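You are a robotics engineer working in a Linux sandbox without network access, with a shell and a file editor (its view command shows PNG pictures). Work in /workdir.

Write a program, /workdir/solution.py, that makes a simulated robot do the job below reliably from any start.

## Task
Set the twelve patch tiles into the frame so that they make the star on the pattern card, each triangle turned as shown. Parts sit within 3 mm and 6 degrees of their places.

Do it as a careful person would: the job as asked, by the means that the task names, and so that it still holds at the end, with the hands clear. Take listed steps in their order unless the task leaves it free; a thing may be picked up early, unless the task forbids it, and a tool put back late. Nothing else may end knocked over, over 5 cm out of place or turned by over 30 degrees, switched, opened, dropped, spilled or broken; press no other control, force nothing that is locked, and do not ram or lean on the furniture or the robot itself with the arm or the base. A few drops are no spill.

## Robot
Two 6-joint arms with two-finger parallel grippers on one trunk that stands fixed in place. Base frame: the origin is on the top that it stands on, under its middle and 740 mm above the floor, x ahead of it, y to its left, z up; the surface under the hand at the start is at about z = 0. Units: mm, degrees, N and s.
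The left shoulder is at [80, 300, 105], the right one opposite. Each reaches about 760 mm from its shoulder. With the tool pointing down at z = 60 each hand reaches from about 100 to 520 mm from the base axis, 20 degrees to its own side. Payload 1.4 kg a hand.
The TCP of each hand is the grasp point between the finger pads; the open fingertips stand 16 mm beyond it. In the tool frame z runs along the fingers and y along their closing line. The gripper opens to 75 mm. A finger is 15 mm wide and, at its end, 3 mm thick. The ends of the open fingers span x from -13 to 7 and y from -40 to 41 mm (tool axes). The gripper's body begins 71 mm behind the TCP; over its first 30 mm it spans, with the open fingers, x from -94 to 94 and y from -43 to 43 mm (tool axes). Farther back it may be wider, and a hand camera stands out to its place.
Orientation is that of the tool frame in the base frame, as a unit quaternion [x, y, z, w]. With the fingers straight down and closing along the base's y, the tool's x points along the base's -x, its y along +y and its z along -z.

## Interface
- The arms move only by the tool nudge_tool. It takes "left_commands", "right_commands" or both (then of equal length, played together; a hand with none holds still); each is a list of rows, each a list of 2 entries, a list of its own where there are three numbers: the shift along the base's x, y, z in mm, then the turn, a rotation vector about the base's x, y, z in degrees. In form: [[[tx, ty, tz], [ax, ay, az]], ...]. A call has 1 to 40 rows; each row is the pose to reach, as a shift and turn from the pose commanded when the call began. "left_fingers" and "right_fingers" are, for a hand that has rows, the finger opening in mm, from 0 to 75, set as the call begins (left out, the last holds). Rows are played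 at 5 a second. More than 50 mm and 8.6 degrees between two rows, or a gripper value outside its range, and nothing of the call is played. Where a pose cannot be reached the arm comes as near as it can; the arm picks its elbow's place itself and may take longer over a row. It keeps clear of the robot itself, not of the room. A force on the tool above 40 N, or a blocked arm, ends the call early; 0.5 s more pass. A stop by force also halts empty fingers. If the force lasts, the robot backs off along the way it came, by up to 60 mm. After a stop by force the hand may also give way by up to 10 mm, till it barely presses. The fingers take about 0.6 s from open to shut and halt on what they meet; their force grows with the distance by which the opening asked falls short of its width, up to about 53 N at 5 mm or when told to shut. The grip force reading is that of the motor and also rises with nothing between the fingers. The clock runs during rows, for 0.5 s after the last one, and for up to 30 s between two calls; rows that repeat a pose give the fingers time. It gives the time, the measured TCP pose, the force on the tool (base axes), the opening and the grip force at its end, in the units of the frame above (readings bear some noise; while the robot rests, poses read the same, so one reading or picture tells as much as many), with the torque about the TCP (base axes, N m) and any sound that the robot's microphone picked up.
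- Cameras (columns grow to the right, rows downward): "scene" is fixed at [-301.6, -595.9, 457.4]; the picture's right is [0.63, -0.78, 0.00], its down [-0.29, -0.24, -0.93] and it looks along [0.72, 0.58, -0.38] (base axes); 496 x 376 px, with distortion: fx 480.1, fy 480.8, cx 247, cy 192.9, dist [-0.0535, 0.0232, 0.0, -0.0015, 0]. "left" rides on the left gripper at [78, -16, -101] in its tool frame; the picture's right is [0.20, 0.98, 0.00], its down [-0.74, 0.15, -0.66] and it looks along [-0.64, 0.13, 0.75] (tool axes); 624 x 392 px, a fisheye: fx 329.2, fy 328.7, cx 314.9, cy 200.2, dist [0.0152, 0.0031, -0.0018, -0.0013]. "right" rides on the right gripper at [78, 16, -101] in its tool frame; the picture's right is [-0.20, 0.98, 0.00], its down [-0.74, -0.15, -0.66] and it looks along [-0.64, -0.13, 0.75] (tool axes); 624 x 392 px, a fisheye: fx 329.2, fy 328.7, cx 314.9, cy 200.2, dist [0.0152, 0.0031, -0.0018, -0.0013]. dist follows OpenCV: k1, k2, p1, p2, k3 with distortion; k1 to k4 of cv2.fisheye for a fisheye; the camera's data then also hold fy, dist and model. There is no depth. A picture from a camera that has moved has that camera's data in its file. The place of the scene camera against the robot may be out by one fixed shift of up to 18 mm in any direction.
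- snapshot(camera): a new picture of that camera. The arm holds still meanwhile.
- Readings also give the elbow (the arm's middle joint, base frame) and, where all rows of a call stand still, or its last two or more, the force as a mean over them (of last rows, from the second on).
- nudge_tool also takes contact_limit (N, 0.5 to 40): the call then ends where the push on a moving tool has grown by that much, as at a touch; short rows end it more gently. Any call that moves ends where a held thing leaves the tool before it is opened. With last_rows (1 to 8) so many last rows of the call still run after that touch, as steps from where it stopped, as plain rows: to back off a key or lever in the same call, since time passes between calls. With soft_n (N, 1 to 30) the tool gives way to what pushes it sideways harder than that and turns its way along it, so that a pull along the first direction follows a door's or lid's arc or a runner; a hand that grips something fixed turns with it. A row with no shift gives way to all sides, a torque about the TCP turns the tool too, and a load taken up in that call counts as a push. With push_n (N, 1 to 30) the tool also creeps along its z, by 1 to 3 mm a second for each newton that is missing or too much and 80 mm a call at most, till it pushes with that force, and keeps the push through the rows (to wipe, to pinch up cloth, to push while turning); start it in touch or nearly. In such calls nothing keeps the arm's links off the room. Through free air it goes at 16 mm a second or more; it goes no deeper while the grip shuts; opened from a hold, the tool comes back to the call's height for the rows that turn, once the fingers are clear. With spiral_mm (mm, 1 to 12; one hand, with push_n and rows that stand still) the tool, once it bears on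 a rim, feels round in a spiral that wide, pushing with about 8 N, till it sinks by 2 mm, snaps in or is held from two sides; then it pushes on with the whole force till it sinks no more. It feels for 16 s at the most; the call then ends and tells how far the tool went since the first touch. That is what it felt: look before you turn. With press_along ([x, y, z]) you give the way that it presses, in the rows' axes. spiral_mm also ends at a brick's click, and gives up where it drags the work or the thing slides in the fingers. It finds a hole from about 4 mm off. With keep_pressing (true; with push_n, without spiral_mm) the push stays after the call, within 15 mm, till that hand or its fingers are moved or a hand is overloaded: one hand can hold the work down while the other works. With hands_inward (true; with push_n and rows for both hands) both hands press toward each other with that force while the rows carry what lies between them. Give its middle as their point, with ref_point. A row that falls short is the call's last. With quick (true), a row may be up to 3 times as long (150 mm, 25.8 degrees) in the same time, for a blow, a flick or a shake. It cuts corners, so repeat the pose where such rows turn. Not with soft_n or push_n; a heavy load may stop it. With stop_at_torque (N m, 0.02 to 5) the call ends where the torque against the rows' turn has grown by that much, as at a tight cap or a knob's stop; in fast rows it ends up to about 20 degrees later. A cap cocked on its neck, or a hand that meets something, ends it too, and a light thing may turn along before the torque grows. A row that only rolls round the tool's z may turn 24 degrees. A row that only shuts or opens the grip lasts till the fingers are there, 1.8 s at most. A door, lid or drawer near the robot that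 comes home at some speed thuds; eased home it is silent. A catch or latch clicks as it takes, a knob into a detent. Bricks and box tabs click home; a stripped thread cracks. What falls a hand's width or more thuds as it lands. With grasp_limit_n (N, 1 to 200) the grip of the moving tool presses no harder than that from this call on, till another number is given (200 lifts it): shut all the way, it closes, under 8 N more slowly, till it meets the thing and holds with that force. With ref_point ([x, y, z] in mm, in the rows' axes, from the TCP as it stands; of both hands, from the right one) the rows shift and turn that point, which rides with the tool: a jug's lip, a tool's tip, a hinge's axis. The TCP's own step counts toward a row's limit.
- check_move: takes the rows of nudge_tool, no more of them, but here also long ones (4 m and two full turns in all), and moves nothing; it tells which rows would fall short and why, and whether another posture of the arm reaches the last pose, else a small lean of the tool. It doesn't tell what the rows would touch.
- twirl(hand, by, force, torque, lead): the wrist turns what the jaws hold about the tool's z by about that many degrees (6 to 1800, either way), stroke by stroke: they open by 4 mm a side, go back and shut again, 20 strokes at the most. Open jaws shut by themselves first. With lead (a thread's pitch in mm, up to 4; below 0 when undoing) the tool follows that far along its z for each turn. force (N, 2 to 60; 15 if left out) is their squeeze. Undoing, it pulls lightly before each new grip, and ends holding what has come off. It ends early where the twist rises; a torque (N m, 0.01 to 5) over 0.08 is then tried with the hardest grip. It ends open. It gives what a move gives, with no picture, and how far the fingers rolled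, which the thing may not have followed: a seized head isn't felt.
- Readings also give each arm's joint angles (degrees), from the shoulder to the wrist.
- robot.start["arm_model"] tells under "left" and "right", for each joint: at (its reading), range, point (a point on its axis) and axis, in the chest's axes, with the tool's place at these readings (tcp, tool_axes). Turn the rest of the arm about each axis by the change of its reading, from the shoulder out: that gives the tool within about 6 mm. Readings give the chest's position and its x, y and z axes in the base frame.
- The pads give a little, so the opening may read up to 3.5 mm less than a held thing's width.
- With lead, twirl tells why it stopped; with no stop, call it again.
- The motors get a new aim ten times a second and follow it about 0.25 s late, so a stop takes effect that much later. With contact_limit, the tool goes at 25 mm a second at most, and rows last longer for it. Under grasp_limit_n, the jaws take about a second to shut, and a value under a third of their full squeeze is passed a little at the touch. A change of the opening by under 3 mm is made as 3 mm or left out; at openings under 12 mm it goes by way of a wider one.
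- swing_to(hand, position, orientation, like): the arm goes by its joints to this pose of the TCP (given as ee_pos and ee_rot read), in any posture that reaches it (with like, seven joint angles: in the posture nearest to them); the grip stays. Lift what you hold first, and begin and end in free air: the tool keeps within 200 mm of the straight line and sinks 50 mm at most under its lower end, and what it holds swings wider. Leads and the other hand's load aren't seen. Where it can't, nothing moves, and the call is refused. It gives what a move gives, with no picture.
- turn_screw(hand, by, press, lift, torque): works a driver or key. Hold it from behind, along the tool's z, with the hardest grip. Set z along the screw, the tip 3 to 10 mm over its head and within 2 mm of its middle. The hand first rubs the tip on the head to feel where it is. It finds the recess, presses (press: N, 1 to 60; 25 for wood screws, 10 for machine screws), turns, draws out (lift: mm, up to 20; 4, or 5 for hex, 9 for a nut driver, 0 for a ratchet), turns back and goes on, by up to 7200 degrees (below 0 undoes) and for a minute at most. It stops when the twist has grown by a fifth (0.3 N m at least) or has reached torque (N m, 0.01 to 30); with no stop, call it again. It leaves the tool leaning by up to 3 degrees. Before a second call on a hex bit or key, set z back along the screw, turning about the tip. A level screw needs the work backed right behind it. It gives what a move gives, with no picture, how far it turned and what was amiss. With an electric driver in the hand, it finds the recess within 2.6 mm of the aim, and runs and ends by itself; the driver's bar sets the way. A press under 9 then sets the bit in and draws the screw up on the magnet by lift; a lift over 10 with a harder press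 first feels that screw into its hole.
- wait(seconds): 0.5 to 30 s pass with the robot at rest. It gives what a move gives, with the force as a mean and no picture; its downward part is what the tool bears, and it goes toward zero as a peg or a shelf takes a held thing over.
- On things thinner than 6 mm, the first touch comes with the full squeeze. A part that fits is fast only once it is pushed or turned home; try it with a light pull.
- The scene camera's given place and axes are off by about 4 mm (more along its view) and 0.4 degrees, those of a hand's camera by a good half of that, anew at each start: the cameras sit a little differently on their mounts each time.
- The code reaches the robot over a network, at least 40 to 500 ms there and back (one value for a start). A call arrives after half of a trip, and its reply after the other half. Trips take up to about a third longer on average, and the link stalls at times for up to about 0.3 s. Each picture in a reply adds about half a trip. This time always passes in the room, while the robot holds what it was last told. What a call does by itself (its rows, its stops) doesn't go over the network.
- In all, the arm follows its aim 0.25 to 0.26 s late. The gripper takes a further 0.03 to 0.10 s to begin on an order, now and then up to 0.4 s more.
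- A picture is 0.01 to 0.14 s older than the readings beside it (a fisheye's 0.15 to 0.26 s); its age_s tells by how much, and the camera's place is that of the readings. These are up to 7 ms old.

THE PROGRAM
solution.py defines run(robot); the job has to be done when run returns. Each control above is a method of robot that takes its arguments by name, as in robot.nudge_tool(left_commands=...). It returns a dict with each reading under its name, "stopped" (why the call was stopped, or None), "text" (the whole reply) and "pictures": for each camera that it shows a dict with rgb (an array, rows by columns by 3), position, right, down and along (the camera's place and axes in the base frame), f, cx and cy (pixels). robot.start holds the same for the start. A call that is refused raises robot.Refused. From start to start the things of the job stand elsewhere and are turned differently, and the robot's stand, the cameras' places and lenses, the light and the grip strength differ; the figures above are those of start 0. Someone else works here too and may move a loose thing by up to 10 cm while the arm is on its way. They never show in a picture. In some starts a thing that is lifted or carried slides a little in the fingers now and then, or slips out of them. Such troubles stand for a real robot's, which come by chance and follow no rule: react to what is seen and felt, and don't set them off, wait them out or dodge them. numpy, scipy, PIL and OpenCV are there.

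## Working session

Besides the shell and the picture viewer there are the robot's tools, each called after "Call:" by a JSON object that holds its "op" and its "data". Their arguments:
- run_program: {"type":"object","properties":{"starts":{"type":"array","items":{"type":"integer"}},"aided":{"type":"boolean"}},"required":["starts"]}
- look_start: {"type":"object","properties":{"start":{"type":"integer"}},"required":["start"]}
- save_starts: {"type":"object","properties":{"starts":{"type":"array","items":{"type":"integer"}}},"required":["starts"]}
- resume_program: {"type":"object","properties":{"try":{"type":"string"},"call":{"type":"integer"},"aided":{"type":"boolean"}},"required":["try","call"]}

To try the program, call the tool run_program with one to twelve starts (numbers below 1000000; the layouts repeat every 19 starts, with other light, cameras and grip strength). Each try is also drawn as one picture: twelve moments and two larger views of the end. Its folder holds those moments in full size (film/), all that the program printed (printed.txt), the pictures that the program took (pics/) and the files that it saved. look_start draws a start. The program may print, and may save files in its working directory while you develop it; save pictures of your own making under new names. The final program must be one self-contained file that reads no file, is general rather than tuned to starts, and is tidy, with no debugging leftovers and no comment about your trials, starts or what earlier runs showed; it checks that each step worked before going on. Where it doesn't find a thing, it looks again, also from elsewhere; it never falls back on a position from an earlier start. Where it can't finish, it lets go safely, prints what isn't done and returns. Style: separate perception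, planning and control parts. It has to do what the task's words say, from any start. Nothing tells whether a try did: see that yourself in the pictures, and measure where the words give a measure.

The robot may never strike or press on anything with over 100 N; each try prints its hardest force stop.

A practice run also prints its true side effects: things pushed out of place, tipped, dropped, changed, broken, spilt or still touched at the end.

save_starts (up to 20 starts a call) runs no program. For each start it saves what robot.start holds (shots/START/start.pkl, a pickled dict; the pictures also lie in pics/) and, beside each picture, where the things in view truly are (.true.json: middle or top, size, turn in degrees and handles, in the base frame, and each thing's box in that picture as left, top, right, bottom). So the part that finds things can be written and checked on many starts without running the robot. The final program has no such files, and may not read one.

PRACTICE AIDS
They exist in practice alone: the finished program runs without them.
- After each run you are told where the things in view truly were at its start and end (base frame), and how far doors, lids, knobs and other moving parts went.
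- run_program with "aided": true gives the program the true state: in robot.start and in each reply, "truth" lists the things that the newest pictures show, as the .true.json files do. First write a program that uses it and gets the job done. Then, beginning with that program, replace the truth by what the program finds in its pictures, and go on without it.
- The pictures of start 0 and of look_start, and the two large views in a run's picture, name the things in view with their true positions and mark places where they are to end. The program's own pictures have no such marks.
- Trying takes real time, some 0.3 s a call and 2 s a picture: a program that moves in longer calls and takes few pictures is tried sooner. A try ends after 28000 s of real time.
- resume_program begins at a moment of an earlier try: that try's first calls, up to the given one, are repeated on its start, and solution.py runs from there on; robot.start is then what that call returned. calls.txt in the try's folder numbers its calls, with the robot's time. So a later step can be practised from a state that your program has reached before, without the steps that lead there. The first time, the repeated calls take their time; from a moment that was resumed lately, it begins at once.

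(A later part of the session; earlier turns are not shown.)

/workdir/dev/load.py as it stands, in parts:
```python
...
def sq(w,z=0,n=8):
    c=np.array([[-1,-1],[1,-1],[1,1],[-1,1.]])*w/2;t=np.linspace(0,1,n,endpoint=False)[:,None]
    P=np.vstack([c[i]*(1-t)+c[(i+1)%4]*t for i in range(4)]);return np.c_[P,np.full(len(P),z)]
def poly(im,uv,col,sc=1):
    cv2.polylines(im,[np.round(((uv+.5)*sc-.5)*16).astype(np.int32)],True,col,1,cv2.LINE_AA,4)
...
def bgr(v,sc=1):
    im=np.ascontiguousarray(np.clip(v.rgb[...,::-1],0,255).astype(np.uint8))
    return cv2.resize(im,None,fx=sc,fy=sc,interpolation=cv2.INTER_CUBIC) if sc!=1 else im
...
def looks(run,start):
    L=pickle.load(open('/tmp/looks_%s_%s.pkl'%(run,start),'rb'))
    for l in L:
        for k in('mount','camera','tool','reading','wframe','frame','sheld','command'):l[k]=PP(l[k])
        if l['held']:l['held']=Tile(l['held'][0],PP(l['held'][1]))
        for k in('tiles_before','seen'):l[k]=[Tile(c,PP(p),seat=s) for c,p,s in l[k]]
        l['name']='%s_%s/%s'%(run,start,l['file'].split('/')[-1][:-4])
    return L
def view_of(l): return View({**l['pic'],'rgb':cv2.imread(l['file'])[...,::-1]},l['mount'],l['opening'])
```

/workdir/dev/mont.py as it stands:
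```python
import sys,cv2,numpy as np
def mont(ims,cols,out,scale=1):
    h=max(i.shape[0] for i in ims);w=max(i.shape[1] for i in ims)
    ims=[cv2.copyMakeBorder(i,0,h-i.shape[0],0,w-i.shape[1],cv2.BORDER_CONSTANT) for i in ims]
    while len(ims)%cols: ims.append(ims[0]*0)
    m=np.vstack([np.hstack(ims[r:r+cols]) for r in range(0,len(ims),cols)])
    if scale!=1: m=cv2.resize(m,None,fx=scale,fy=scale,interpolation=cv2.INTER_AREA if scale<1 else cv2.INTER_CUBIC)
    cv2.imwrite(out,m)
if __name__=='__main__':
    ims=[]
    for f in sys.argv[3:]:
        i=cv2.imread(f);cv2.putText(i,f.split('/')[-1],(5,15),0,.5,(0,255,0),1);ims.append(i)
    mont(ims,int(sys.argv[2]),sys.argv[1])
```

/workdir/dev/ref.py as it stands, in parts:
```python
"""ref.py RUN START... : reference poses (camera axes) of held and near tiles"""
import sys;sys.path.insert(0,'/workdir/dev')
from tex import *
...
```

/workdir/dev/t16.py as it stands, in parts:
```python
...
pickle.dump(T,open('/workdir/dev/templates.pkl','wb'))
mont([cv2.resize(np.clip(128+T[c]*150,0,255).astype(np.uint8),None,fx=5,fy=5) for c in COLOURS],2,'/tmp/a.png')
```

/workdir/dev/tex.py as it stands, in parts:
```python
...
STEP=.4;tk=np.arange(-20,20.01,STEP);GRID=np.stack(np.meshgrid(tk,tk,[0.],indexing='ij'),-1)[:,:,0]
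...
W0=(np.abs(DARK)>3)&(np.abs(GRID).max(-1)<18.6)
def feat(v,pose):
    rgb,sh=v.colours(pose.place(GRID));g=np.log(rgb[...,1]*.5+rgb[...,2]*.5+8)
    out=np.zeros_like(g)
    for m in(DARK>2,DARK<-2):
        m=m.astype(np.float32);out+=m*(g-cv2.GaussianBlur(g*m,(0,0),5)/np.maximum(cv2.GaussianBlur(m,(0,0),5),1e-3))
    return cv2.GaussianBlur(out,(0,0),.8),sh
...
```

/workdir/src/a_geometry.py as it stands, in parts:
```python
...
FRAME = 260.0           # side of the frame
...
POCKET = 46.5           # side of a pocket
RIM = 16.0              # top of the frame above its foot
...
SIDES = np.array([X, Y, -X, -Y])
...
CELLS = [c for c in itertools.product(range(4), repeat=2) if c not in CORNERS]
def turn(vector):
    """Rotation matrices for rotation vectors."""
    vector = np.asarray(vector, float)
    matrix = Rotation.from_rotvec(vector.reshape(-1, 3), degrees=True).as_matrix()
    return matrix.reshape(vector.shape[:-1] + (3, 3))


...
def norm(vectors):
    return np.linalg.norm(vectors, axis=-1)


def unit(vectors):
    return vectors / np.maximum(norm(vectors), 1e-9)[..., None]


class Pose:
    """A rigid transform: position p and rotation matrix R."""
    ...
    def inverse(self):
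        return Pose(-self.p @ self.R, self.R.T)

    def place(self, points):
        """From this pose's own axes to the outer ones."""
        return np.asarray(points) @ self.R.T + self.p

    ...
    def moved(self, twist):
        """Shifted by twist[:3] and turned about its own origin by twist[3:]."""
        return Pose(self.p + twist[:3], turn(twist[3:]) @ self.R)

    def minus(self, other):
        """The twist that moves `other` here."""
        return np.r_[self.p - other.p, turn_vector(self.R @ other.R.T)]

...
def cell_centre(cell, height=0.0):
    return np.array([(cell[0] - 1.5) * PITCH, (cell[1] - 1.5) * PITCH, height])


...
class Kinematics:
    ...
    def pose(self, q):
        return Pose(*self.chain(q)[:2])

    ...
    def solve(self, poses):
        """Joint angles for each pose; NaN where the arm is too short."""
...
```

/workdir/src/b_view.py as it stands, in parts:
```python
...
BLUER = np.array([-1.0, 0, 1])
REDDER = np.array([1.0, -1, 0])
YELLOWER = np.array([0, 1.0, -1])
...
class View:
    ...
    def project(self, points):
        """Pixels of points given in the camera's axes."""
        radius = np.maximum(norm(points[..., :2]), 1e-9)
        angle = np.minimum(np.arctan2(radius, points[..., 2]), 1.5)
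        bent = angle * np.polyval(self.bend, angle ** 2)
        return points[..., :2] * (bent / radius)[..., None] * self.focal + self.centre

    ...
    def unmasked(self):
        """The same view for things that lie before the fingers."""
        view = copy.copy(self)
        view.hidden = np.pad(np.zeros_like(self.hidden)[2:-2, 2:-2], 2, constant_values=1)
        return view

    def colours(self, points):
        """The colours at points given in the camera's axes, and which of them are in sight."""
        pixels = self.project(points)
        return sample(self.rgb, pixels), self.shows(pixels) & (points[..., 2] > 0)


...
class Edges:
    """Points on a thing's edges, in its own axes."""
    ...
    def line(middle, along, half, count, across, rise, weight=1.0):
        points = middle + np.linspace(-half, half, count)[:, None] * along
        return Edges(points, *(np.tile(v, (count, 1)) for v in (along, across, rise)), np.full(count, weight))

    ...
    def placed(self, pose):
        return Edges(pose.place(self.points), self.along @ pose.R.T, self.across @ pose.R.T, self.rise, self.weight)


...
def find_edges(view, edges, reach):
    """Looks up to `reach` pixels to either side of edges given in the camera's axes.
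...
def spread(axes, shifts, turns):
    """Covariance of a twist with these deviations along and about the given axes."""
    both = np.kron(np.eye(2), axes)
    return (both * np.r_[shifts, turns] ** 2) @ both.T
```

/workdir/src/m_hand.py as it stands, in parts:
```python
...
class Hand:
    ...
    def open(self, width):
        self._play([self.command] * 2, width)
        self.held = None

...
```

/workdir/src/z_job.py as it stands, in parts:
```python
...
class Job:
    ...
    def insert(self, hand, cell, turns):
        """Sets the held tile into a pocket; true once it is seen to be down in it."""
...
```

```bash
cd /workdir && cat > dev/t18.py <<'EOF'
import sys;sys.path.insert(0,'/workdir/dev')
from load import *
LL=looks(7,3);L={l['name']:l for l in LL};ref=pickle.load(open('/tmp/ref_7_3.pkl','rb'))
ims=[]
names=[l['name'] for l in LL];k=names.index('7_3/298_right')
for n in names[k-1:k+2]+['7_3/280_right']:
    l=L[n];v=view_of(l);cam=l['camera'];fr=cam.inverse()@l['frame'];im=bgr(v,3)
    for c in CELLS:poly(im,v.project(fr.place(sq(POCKET,RIM)+cell_centre(c))),(0,255,0),3)
    poly(im,v.project(fr.place(sq(FRAME,RIM,30))),(0,255,0),3)
    for m,kind,col,p,c in ref:
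        if m==n:
            p=Pose(*p);loc=fr.inverse()@p;cc=min(CELLS,key=lambda c:norm(loc.p[:2]-cell_centre(c)[:2]))
            print(n,kind,col,cc,loc.p-cell_centre(cc),'%.2f'%c,'eye',fr.inverse().p)
            if kind=='held':poly(im,v.project(p.place(sq(45,0))),(255,255,0),3);poly(im,v.project(p.place(sq(45,-19))),(255,0,255),3)
    ims.append(im[60*3:330*3,150*3:470*3])
mont(ims,2,'/tmp/a.png')
EOF
python3 dev/t18.py
```

```text
7_3/295_right held red (2, 1) [-1.67  0.31 42.55] 0.99 eye [-49.36 -12.6  149.95]
7_3/295_right frame blue (3, 1) [-0.02  0.18 28.54] 0.98 eye [-49.36 -12.6  149.95]
7_3/295_right frame blue (2, 0) [ 0.06  0.65 28.82] 0.99 eye [-49.36 -12.6  149.95]
7_3/298_right held red (2, 1) [ 2.84  0.15 26.76] 0.99 eye [-43.45  -9.38 134.57]
7_3/298_right frame blue (3, 1) [-0.23  0.25 28.6 ] 0.98 eye [-43.45  -9.38 134.57]
7_3/298_right frame blue (2, 0) [ 0.34  0.47 28.4 ] 0.99 eye [-43.45  -9.38 134.57]
7_3/301_right frame blue (3, 1) [ 0.29  0.14 28.26] 0.98 eye [-43.58 -10.73 165.18]
7_3/301_right frame blue (2, 0) [ 0.5   0.35 28.22] 0.99 eye [-43.58 -10.73 165.18]
7_3/301_right frame red (2, 1) [-0.21  0.21 28.41] 0.99 eye [-43.58 -10.73 165.18]
7_3/280_right held red (2, 1) [-1.4   1.02 32.05] 0.99 eye [-68.82 -10.67 125.6 ]
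7_3/280_right frame blue (3, 1) [ 0.19  0.16 28.28] 0.96 eye [-68.82 -10.67 125.6 ]
7_3/280_right frame blue (2, 0) [ 0.16  0.61 28.63] 0.98 eye [-68.82 -10.67 125.6 ]
```

View /tmp/a.png

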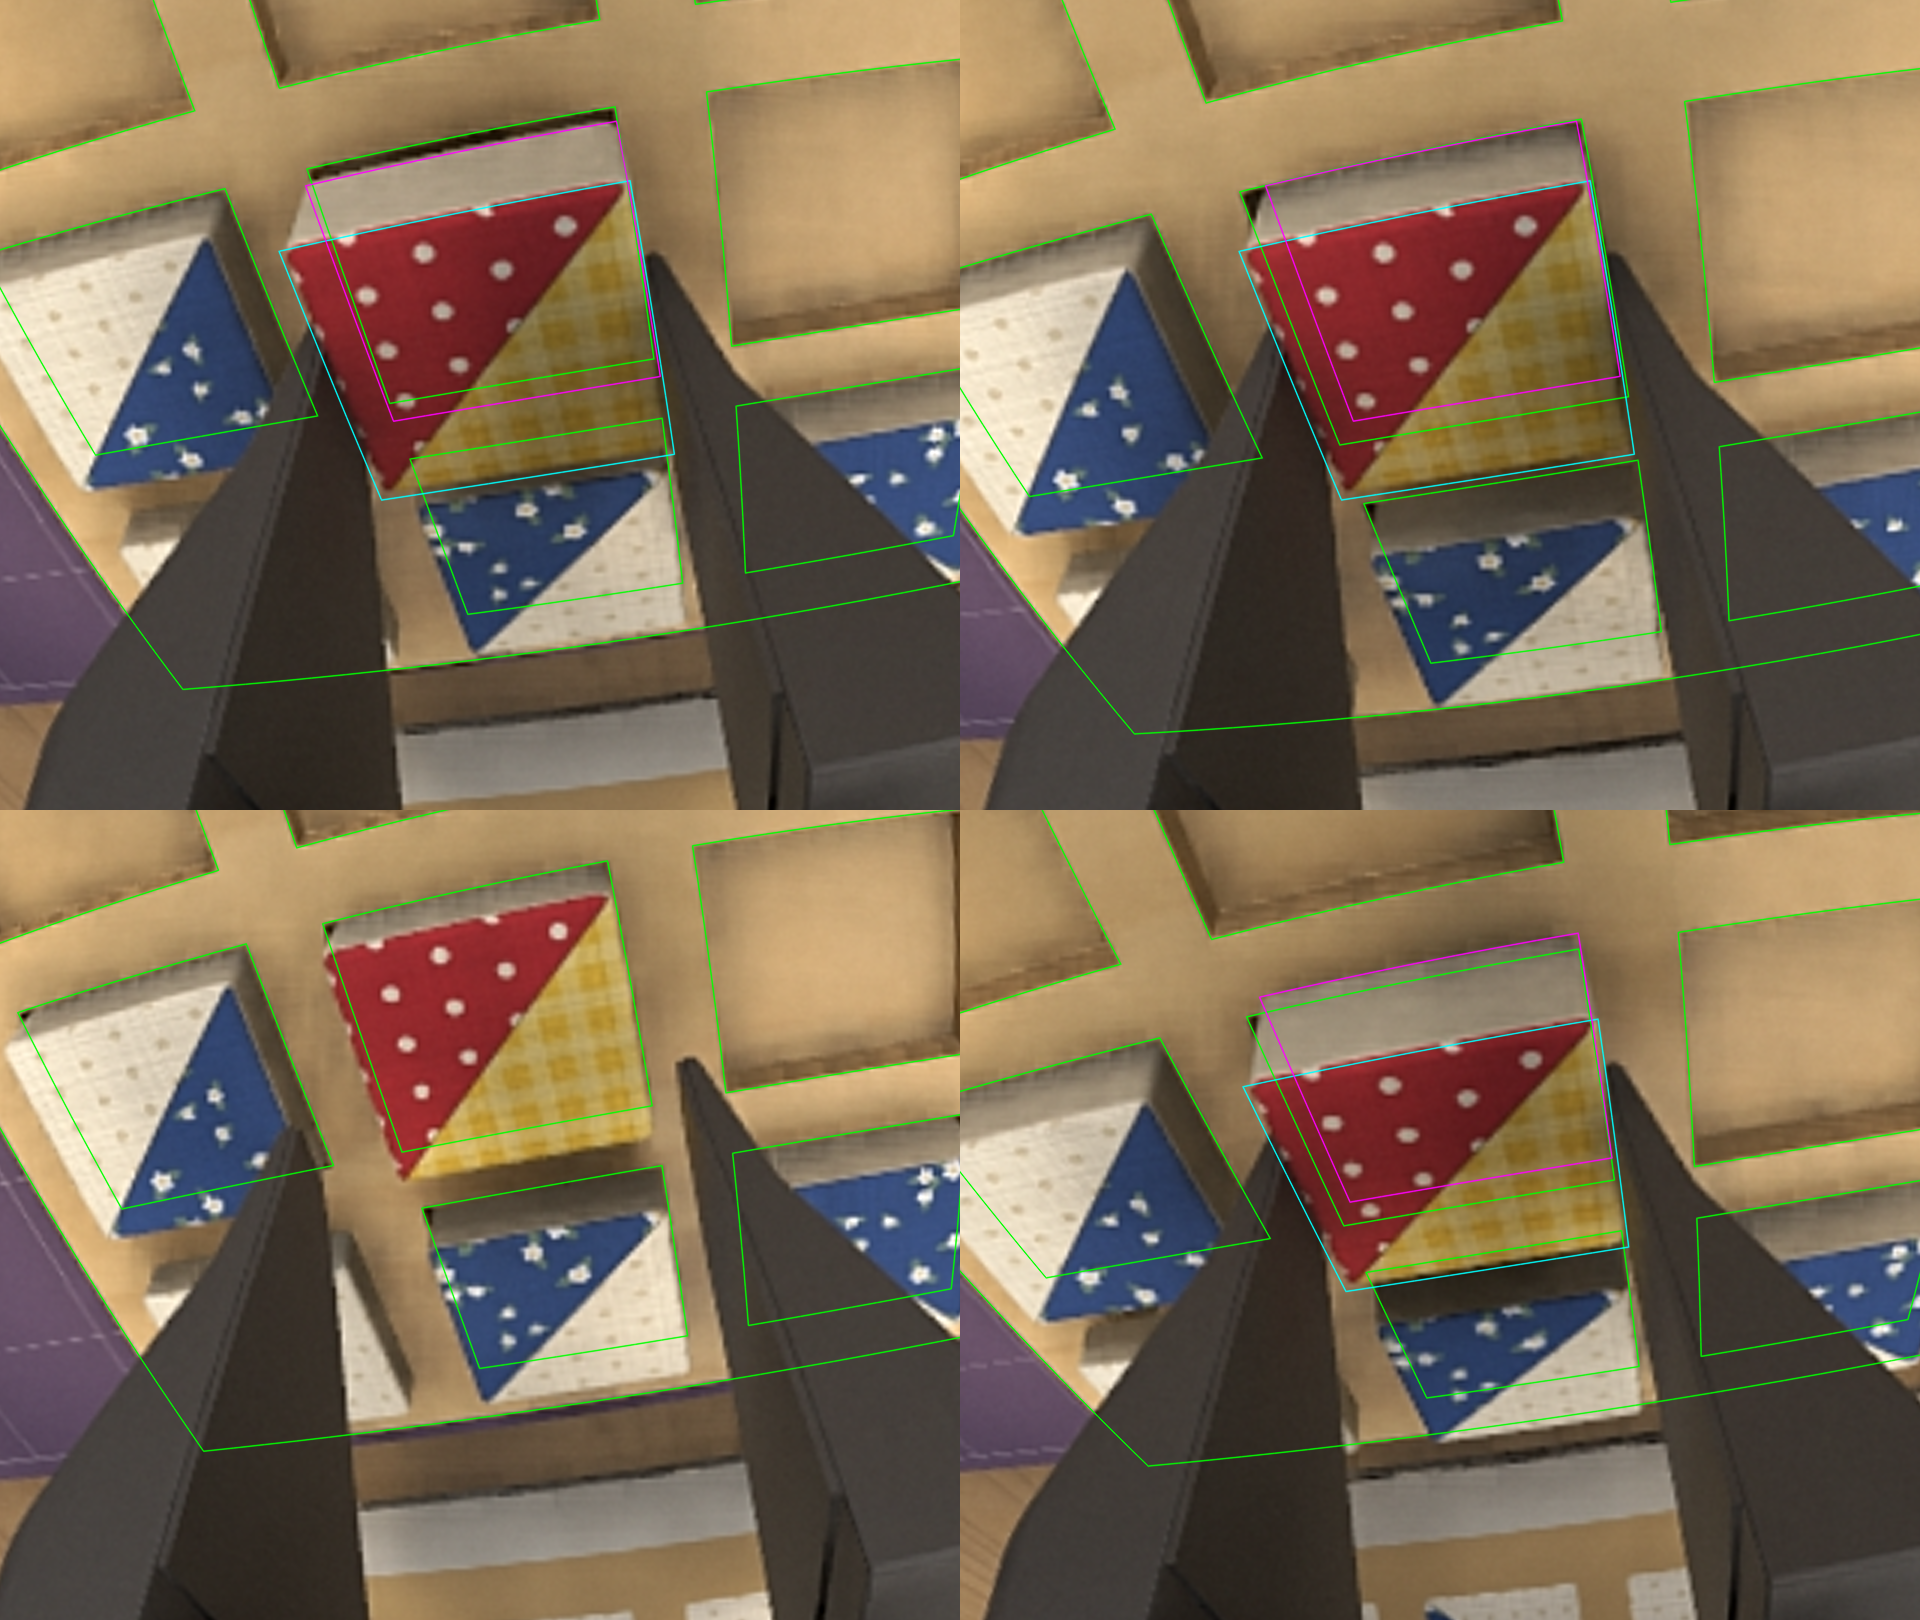

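```bash
cd /workdir && cat > dev/t19.py <<'EOF'
import sys;sys.path.insert(0,'/workdir/dev')
from load import *
for s in(0,3):
  LL=looks(7,s);ref=pickle.load(open('/tmp/ref_7_%d.pkl'%s,'rb'));R={}
  for r in ref:R.setdefault(r[0],[]).append(r)
  for a,b in zip(LL,LL[1:]):
    if b['held'] and not a['held'] and b['i']-a['i']==4:
        ca=[(a['mount']@Pose(*r[3]),r[4]) for r in R.get(a['name'],[])];ca=[c for c in ca if norm(c[0].p)<20]
        hb=[(b['mount']@Pose(*r[3]),r[4]) for r in R[b['name']] if r[1]=='held'][0]
        if ca:print(a['name'],b['held'].colour,'open %.2f'%ca[0][1],ca[0][0].p,'tilt %.1f'%(180-ca[0][0].tilt),'held %.2f'%hb[1],hb[0].minus(ca[0][0]),b['opening'])
EOF
python3 dev/t19.py
```

```text
7_0/082_right red open 0.99 [-2.8  -0.73  7.64] tilt 10.3 held 0.98 [-2.54  0.32  1.79 -0.37 -1.8   0.18] 42.9
7_0/099_right red open 0.98 [-2.55  1.01  6.05] tilt 10.2 held 0.99 [-0.92 -1.63  1.91 -0.32 -1.48 -0.09] 42.9
7_0/158_left blue open 0.99 [-2.87 -0.42  7.32] tilt 10.3 held 0.99 [-2.09  0.94  1.14  0.65 -1.6   0.14] 42.9
7_0/176_left blue open 0.99 [-2.18  0.27  7.01] tilt 10.3 held 0.99 [-1.57  0.11  1.75 -0.04 -1.35  0.67] 42.9
7_0/201_left blue open 0.99 [-1.3   0.45  5.88] tilt 0.5 held 0.93 [-1.96  0.5   2.14  0.77 -2.18  0.38] 42.9
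7_0/218_left red open 1.00 [-1.54 -0.35  5.43] tilt 0.2 held 0.96 [-2.17  1.24  3.14  0.08 -2.23  0.36] 42.9
7_0/238_left red open 0.99 [-2.04 -0.62  6.65] tilt 0.8 held 0.99 [-2.68  1.59  1.99 -0.03 -2.17  0.43] 42.9
7_0/291_left blue open 0.96 [-3.22 -0.77  7.89] tilt 9.8 held 0.95 [-1.93  1.69  2.39  0.46 -1.06  0.43] 42.9
7_0/323_left blue open 0.99 [ 0.53 -1.76  7.55] tilt 16.0 held 0.96 [-2.48  2.61  2.78  0.92 -3.61  0.42] 42.9
7_0/340_left blue open 0.99 [-1.38  0.4   6.42] tilt 0.5 held 0.99 [-1.26  0.37  2.24  0.67 -2.25  0.33] 42.9
7_0/362_right blue open 0.98 [-1.66  0.69  5.63] tilt 0.7 held 0.96 [-2.53 -1.02  2.9  -0.36 -2.06 -0.17] 42.9
7_0/394_right red open 0.99 [-1.1  -0.69  5.81] tilt 0.4 held 0.99 [-2.63  0.26  0.93 -0.15 -2.4  -0.03] 42.9
7_0/429_right blue open 0.98 [-1.59 -0.11  5.57] tilt 0.3 held 0.98 [-2.65 -0.46  2.24 -0.55 -2.31 -0.42] 42.9
7_0/462_right blue open 0.98 [-3.14  0.89  7.62] tilt 9.7 held 0.97 [-2.63 -1.49  1.9   0.53 -1.72  0.07] 42.9
7_0/476_right blue open 0.98 [-2.61 -0.36  7.6 ] tilt 9.8 held 0.96 [-2.28 -0.34  2.62 -0.34 -1.39 -0.03] 42.9
7_0/493_right blue open 0.98 [-2.79  0.08  6.39] tilt 1.2 held 0.93 [-2.63 -0.69  1.61 -0.83 -1.95 -0.38] 42.9
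7_0/515_right blue open 0.99 [-2.76  1.47  6.86] tilt 9.8 held 0.98 [-2.71 -1.91  2.54  0.25 -1.71 -0.48] 42.9
7_0/563_right blue open 0.86 [-2.3   1.64  8.94] tilt 25.7 held 0.93 [-3.75 -2.34  4.44  0.45 -1.5  -0.77] 42.9
7_0/578_right blue open 0.99 [-2.33  0.61  5.2 ] tilt 1.1 held 0.98 [-2.15 -1.35  2.51 -0.48 -1.93 -0.  ] 42.9
7_0/598_right blue open 0.99 [-0.84  0.77  6.07] tilt 0.4 held 0.97 [-1.91 -1.39  1.57  0.32 -2.04 -0.66] 42.9
7_0/613_right blue open 0.98 [-1.71 -0.05  8.07] tilt 9.9 held 0.98 [-3.19 -0.62  2.38 -0.56 -1.67 -0.36] 42.9
7_0/633_right blue open 0.98 [-2.57  0.11  8.01] tilt 9.8 held 0.96 [-2.3  -0.82  2.08 -0.42 -1.8  -0.97] 42.9
7_0/665_right blue open 0.92 [-3.09  1.14 11.06] tilt 25.2 held 0.92 [-2.38 -1.72  2.46  0.26 -0.84 -0.36] 42.9
7_3/067_right blue open 0.99 [ 0.02 -1.37  5.4 ] tilt 0.6 held 0.97 [-2.41  0.82  2.64 -0.9  -2.58 -0.17] 42.5
7_3/105_right blue open 0.98 [-1.38 -0.28  5.89] tilt 10.1 held 0.97 [-2.97 -0.17  3.13 -0.26 -1.38  0.11] 42.5
7_3/201_right red open 0.99 [-2.85  1.79  5.15] tilt 10.4 held 0.99 [-1.42 -2.54  2.52 -0.1  -1.49 -0.24] 42.9
7_3/219_right red open 0.99 [-1.19  1.5   5.7 ] tilt 10.3 held 0.99 [-2.85 -2.32  2.68 -0.29 -1.93 -0.72] 42.9
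7_3/236_right red open 0.99 [-1.83  3.02  5.7 ] tilt 10.6 held 0.99 [-2.29 -3.87  2.6  -0.02 -1.8  -0.48] 42.9
7_3/253_right red open 0.99 [-1.09  1.62  4.12] tilt 0.8 held 0.99 [-2.32 -2.39  2.34 -0.8  -2.41 -0.76] 42.9
7_3/289_right red open 0.99 [0.14 2.42 3.93] tilt 0.8 held 0.99 [-2.42 -3.26  2.61 -0.45 -2.33 -0.76] 42.9
7_3/306_right blue open 0.99 [-2.52  0.76  3.79] tilt 0.4 held 0.98 [-2.07 -1.34  2.65 -0.2  -2.39 -0.19] 42.9
7_3/321_right blue open 0.99 [-1.92 -1.09  5.85] tilt 0.6 held 0.97 [-1.89  0.31  1.92 -1.36 -2.31 -0.18] 42.9
7_3/336_right blue open 0.99 [-2.73  0.11  7.73] tilt 10.6 held 0.98 [-2.9  -0.68  2.23 -0.71 -1.79 -0.28] 42.5
7_3/352_right red open 0.99 [-1.98  0.72  5.77] tilt 0.4 held 0.99 [-2.49 -1.21  3.29  0.05 -2.35  0.05] 42.5
7_3/369_right red open 0.99 [-0.86  1.76  4.51] tilt 0.3 held 0.99 [-3.46 -2.21  2.55 -0.31 -2.35 -0.2 ] 42.9
7_3/386_right blue open 0.99 [-1.26  0.37  8.5 ] tilt 15.9 held 0.97 [-1.59 -0.82  1.31 -1.57 -3.17 -1.25] 42.9
7_3/404_left blue open 0.97 [-3.2   0.28  5.33] tilt 0.4 held 0.98 [-1.99  0.75  2.36  0.08 -2.17  0.61] 42.9
7_3/508_right red open 0.99 [-3.98  0.62  7.07] tilt 10.2 held 0.99 [-1.9  -1.25  2.31 -0.34 -1.84 -0.33] 42.5
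7_3/525_right red open 0.99 [-1.38 -1.28  5.18] tilt 9.9 held 0.99 [-3.46  0.73  3.12 -0.31 -1.84 -0.25] 42.9
7_3/565_right red open 0.99 [-1.9  -0.77  5.28] tilt 9.8 held 0.99 [-2.49  0.23  2.92 -0.44 -1.71 -0.28] 42.9
7_3/586_left blue open 0.99 [-1.99 -0.24  5.25] tilt 0.2 held 0.98 [-2.36  0.81  1.99  0.57 -2.28  0.09] 42.9
7_3/600_left blue open 0.97 [-2.88  1.04  4.9 ] tilt 0.3 held 0.95 [-2.41 -0.49  2.65 -0.12 -1.96  0.32] 42.9
7_3/617_left red open 0.99 [-1.33  1.18  6.34] tilt 0.8 held 0.98 [-2.75 -0.36  2.85  0.27 -2.27  0.32] 42.9
7_3/631_left red open 0.99 [-1.64 -0.46  6.64] tilt 10.3 held 0.98 [-2.71  1.19  2.75  0.17 -1.61  0.34] 42.9
7_3/669_left blue open 0.99 [-0.5  -0.66  5.  ] tilt 0.6 held 0.98 [-2.47  1.29  3.05 -0.14 -2.07  0.41] 42.9
7_3/683_left blue open 0.99 [-2.62 -1.26  4.95] tilt 0.1 held 0.96 [-1.75  1.85  2.48  0.61 -2.25  0.29] 42.9
7_3/697_left blue open 0.99 [-1.71 -1.1   5.83] tilt 0.6 held 0.98 [-2.44  1.61  2.65 -0.02 -2.51  0.87] 42.9
7_3/748_right blue open 0.98 [-1.59 -0.98  6.73] tilt 0.3 held 0.97 [-2.62  0.43  2.42 -0.86 -2.43 -0.52] 42.5
```

```bash
cd /workdir && python3 - <<'EOF'
s=open('dev/tex.py').read()
s=s.replace("def feat(v,pose):\n    rgb,sh=v.colours(pose.place(GRID))","def feat(v,pose,sc=1):\n    rgb,sh=v.colours(pose.place(GRID*sc))")
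s+='''
def align2(v,pose,T,cov,axis,sc0=.973,ssd=.05,iters=12):
    """also fits the scale along one axis of the tile (0 or 1)"""
    prior=pose;S=np.zeros((7,7));S[:6,:6]=np.linalg.inv(cov);S[6,6]=1/ssd**2;gx,gy=np.gradient(T,STEP);s=sc0
    for it in range(iters):
        sc=np.ones(3);sc[axis]=s
        f,sh=feat(v,pose,sc);w=W0&sh
        a=(f[w]@T[w])/(T[w]@T[w]);r=f[w]/max(a,.2)-T[w]
        P=GRID[w]*sc;e=pose.inverse().p;d=(P-e)/(P-e)[:,2:]
        g=np.c_[gx[w],gy[w],-(gx[w]*d[:,0]+gy[w]*d[:,1])]
        J=np.c_[g@pose.R.T,np.radians(np.cross(P,g))@pose.R.T,g[:,axis]*P[:,axis]];wt=1/(1+(r/.15)**2)/.3**2
        st=-np.linalg.solve((J.T*wt)@J+S,(J.T*wt)@r+S@np.r_[pose.minus(prior),s-sc0]);pose=pose.moved(st[:6]);s+=st[6]
    return pose,s,np.corrcoef(f[w],T[w])[0,1]
'''
open('dev/tex.py','w').write(s)
EOF
cat > dev/t20.py <<'EOF'
import sys;sys.path.insert(0,'/workdir/dev')
from tex import *
T=pickle.load(open('/workdir/dev/templates.pkl','rb'))
for s in(0,3):
  LL=looks(7,s);ref=pickle.load(open('/tmp/ref_7_%d.pkl'%s,'rb'));R={};rows=[]
  for r in ref:R.setdefault(r[0],[]).append(r)
  for a,b in zip(LL,LL[1:]):
    if b['held'] and not a['held'] and b['i']-a['i']==4:
        ca=[(a['mount']@Pose(*r[3]),r[4]) for r in R.get(a['name'],[])];ca=[c for c in ca if norm(c[0].p)<20]
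        hb=[Pose(*r[3]) for r in R[b['name']] if r[1]=='held'][0]
        if not ca:continue
        back=a['mount'].inverse();pre=ca[0][0];st=Pose(hb.p*.975,(back@pre).R);axis=int(abs(pre.R[1,1])>.7)
        q,sc,c=align2(view_of(b).unmasked(),st,T[b['held'].colour],spread(back.R,(5,5,5),(1,.05,1)),axis)
        rows.append(np.r_[sc*100,c,(a['mount']@q).minus(pre),b['opening'],(a['mount']@q).p[1]])
  rows=np.array(rows);print(rows[:8]);print('mean',rows.mean(0));print('sd',rows.std(0),'min corr',rows[:,1].min())
EOF
python3 dev/t20.py
```

```text
[[96.57  0.98  0.15  0.85 -1.78 -0.11 -0.    0.33 42.9   0.12]
 [97.06  0.99  1.14 -1.23 -0.85 -0.    0.    0.18 42.9  -0.22]
 [96.91  0.99  0.12  0.5  -1.75  0.19  0.   -0.17 42.9   0.07]
 [97.32  0.99  0.38 -0.33 -0.75 -0.25  0.    0.53 42.9  -0.06]
 [96.96  0.93  0.43 -0.02 -1.05  0.15 -0.   -0.11 42.9   0.42]
 [96.91  0.96  0.38  0.68 -0.26 -0.33  0.   -0.04 42.9   0.33]
 [97.02  0.99 -0.15  1.02 -1.32 -0.35 -0.    0.05 42.9   0.4 ]
 [97.72  0.95 -0.09  1.31 -0.03  0.25  0.    0.27 42.9   0.54]]
mean [96.89  0.97  0.07 -0.12 -0.95  0.13 -0.    0.02 42.9   0.04]
sd [0.45 0.02 0.38 0.94 0.6  0.31 0.   0.27 0.   0.25] min corr 0.9232218241857352
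[[96.75  0.97 -0.15  1.33 -0.49 -0.3   0.    0.17 42.5  -0.04]
 [97.31  0.97 -0.76  0.29  0.17 -0.07  0.    0.24 42.5   0.01]
 [97.03  0.99  0.69 -2.11 -0.35  0.21  0.    0.03 42.9  -0.32]
 [96.26  0.99 -0.2  -1.75 -0.82  0.13 -0.   -0.36 42.9  -0.25]
 [96.47  0.99  0.25 -3.33 -0.76  0.35 -0.   -0.15 42.9  -0.3 ]
 [96.5   0.99  0.02 -1.9  -0.75 -0.14  0.   -0.26 42.9  -0.28]
 [96.62  0.99 -0.21 -2.79 -0.42  0.15 -0.   -0.29 42.9  -0.37]
 [96.75  0.98  0.25 -0.84 -0.39  0.21 -0.    0.07 42.9  -0.08]]
mean [96.72  0.98 -0.06 -0.34 -0.57 -0.06 -0.    0.03 42.8  -0.03]
sd [0.27 0.01 0.44 1.32 0.39 0.24 0.   0.21 0.17 0.2 ] min corr 0.9471194608104749
```

```bash
cd /workdir && cat > dev/t21.py <<'EOF'
import sys;sys.path.insert(0,'/workdir/dev')
from tex import *
T=pickle.load(open('/workdir/dev/templates.pkl','rb'))
rows=[];held={}
for s in(0,3):
  L={l['name']:l for l in looks(7,s)};vs={}
  for n,kind,col,p,c in pickle.load(open('/tmp/ref_7_%d.pkl'%s,'rb')):
    l=L[n];p=Pose(*p)
    if n not in vs:vs={n:view_of(l)}
    v=vs[n];sc=np.ones(3)
    if kind=='held':
        v=v.unmasked();back=l['mount'].inverse();axis=int(abs((l['mount']@p).R[1,1])>.7);sc[axis]=(l['opening']+.75)/45
        st=Pose(p.p*.972,turn(back.R@Y*2)@p.R)
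        p,_,c=align2(v,st,T[col],spread(back.R,(5,5,5),(1,1,1)),axis,sc[axis],1e-4);held[n]=(p.p,p.R,c)
    if c<.93:continue
    eye=p.inverse().p;dark=BLUER if col=='blue' else REDDER
    def meas(tag,mid,along,half,across,rise):
        e=Edges.line(mid*sc,unit(along*sc),half,14,across,rise).placed(p);t,nn,ins,f=find_edges(v,e,4);px=v.project(e.points)
        if f.sum()<8:return
        ray=unit(mid-eye);perp=unit(np.cross(along,ray));perp*=np.sign(perp@across)
        k=np.median(((v.project(e.points+.1*(p.R@perp))-px)*nn).sum(1))/.1;d=((t-px)*nn).sum(1)[f]
        rows.append((s,kind,col,tag,np.degrees(np.arctan2((eye-mid)@across,(eye-mid)[2])),np.median(d)/k,k,np.median(np.abs(d-np.median(d))),kind=='held' and abs(across[axis])>.9))
    meas('diag',0*Z,unit(X-Y),26,unit(X+Y),dark)
    for out in SIDES:
        along=np.cross(Z,out);beyond=eye@out-22.5
        if out.sum()>0:meas('leg',out*22.5-.7*Z,along,17,out,-dark)
        else:
            if col=='red':meas('yellow',out*22.5-.7*Z,along,17,out,-YELLOWER)
            elif beyond<0:meas('cream',out*22.5-.7*Z,along,17,out,np.array([.5,0,-1]) if kind!='loose' else -Y)
        if beyond>.2*eye[2] and kind!='frame':meas('foot',out*22.5-18.3*Z,along,17,out,np.array([.5,0,-1]) if kind!='loose' else -Y)
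pickle.dump(rows,open('/tmp/rows.pkl','wb'));pickle.dump(held,open('/tmp/heldref.pkl','wb'))
EOF
time python3 dev/t21.py; cat > dev/t22.py <<'EOF'
import pickle,numpy as np,cv2,sys
sys.path.insert(0,'/workdir/dev')
from mont import mont
rows=pickle.load(open('/tmp/rows.pkl','rb'));ims=[]
for col,tag in(('blue','diag'),('red','diag'),('blue','leg'),('red','leg'),('blue','cream'),('red','yellow'),(None,'foot')):
    im=np.full((400,600,3),255,np.uint8)
    for y in(-1.5,-1,-.5,0,.5,1,1.5):cv2.line(im,(0,int(200-y*120)),(600,int(200-y*120)),(0,0,0) if y==0 else(200,200,200))
    for x in range(-60,61,20):cv2.line(im,(300+x*4,0),(300+x*4,400),(0,0,0) if x==0 else(200,200,200))
    for s,kind,c,t,th,d,k,mad,lat in rows:
        if t==tag and col in(None,c) and mad<.5:cv2.circle(im,(int(300+th*4),int(200-d*120)),2,{'frame':(0,150,0),'loose':(200,0,200),'held':(0,0,255) if lat else(255,0,0)}[kind],-1 if s==0 else 1)
    cv2.putText(im,'%s %s'%(col,tag),(5,15),0,.6,(0,0,0));ims.append(im)
mont(ims,3,'/tmp/a.png')
EOF
python3 dev/t22.py
```

```text
real	0m11.192s
user	0m11.238s
sys	0m0.118s
```

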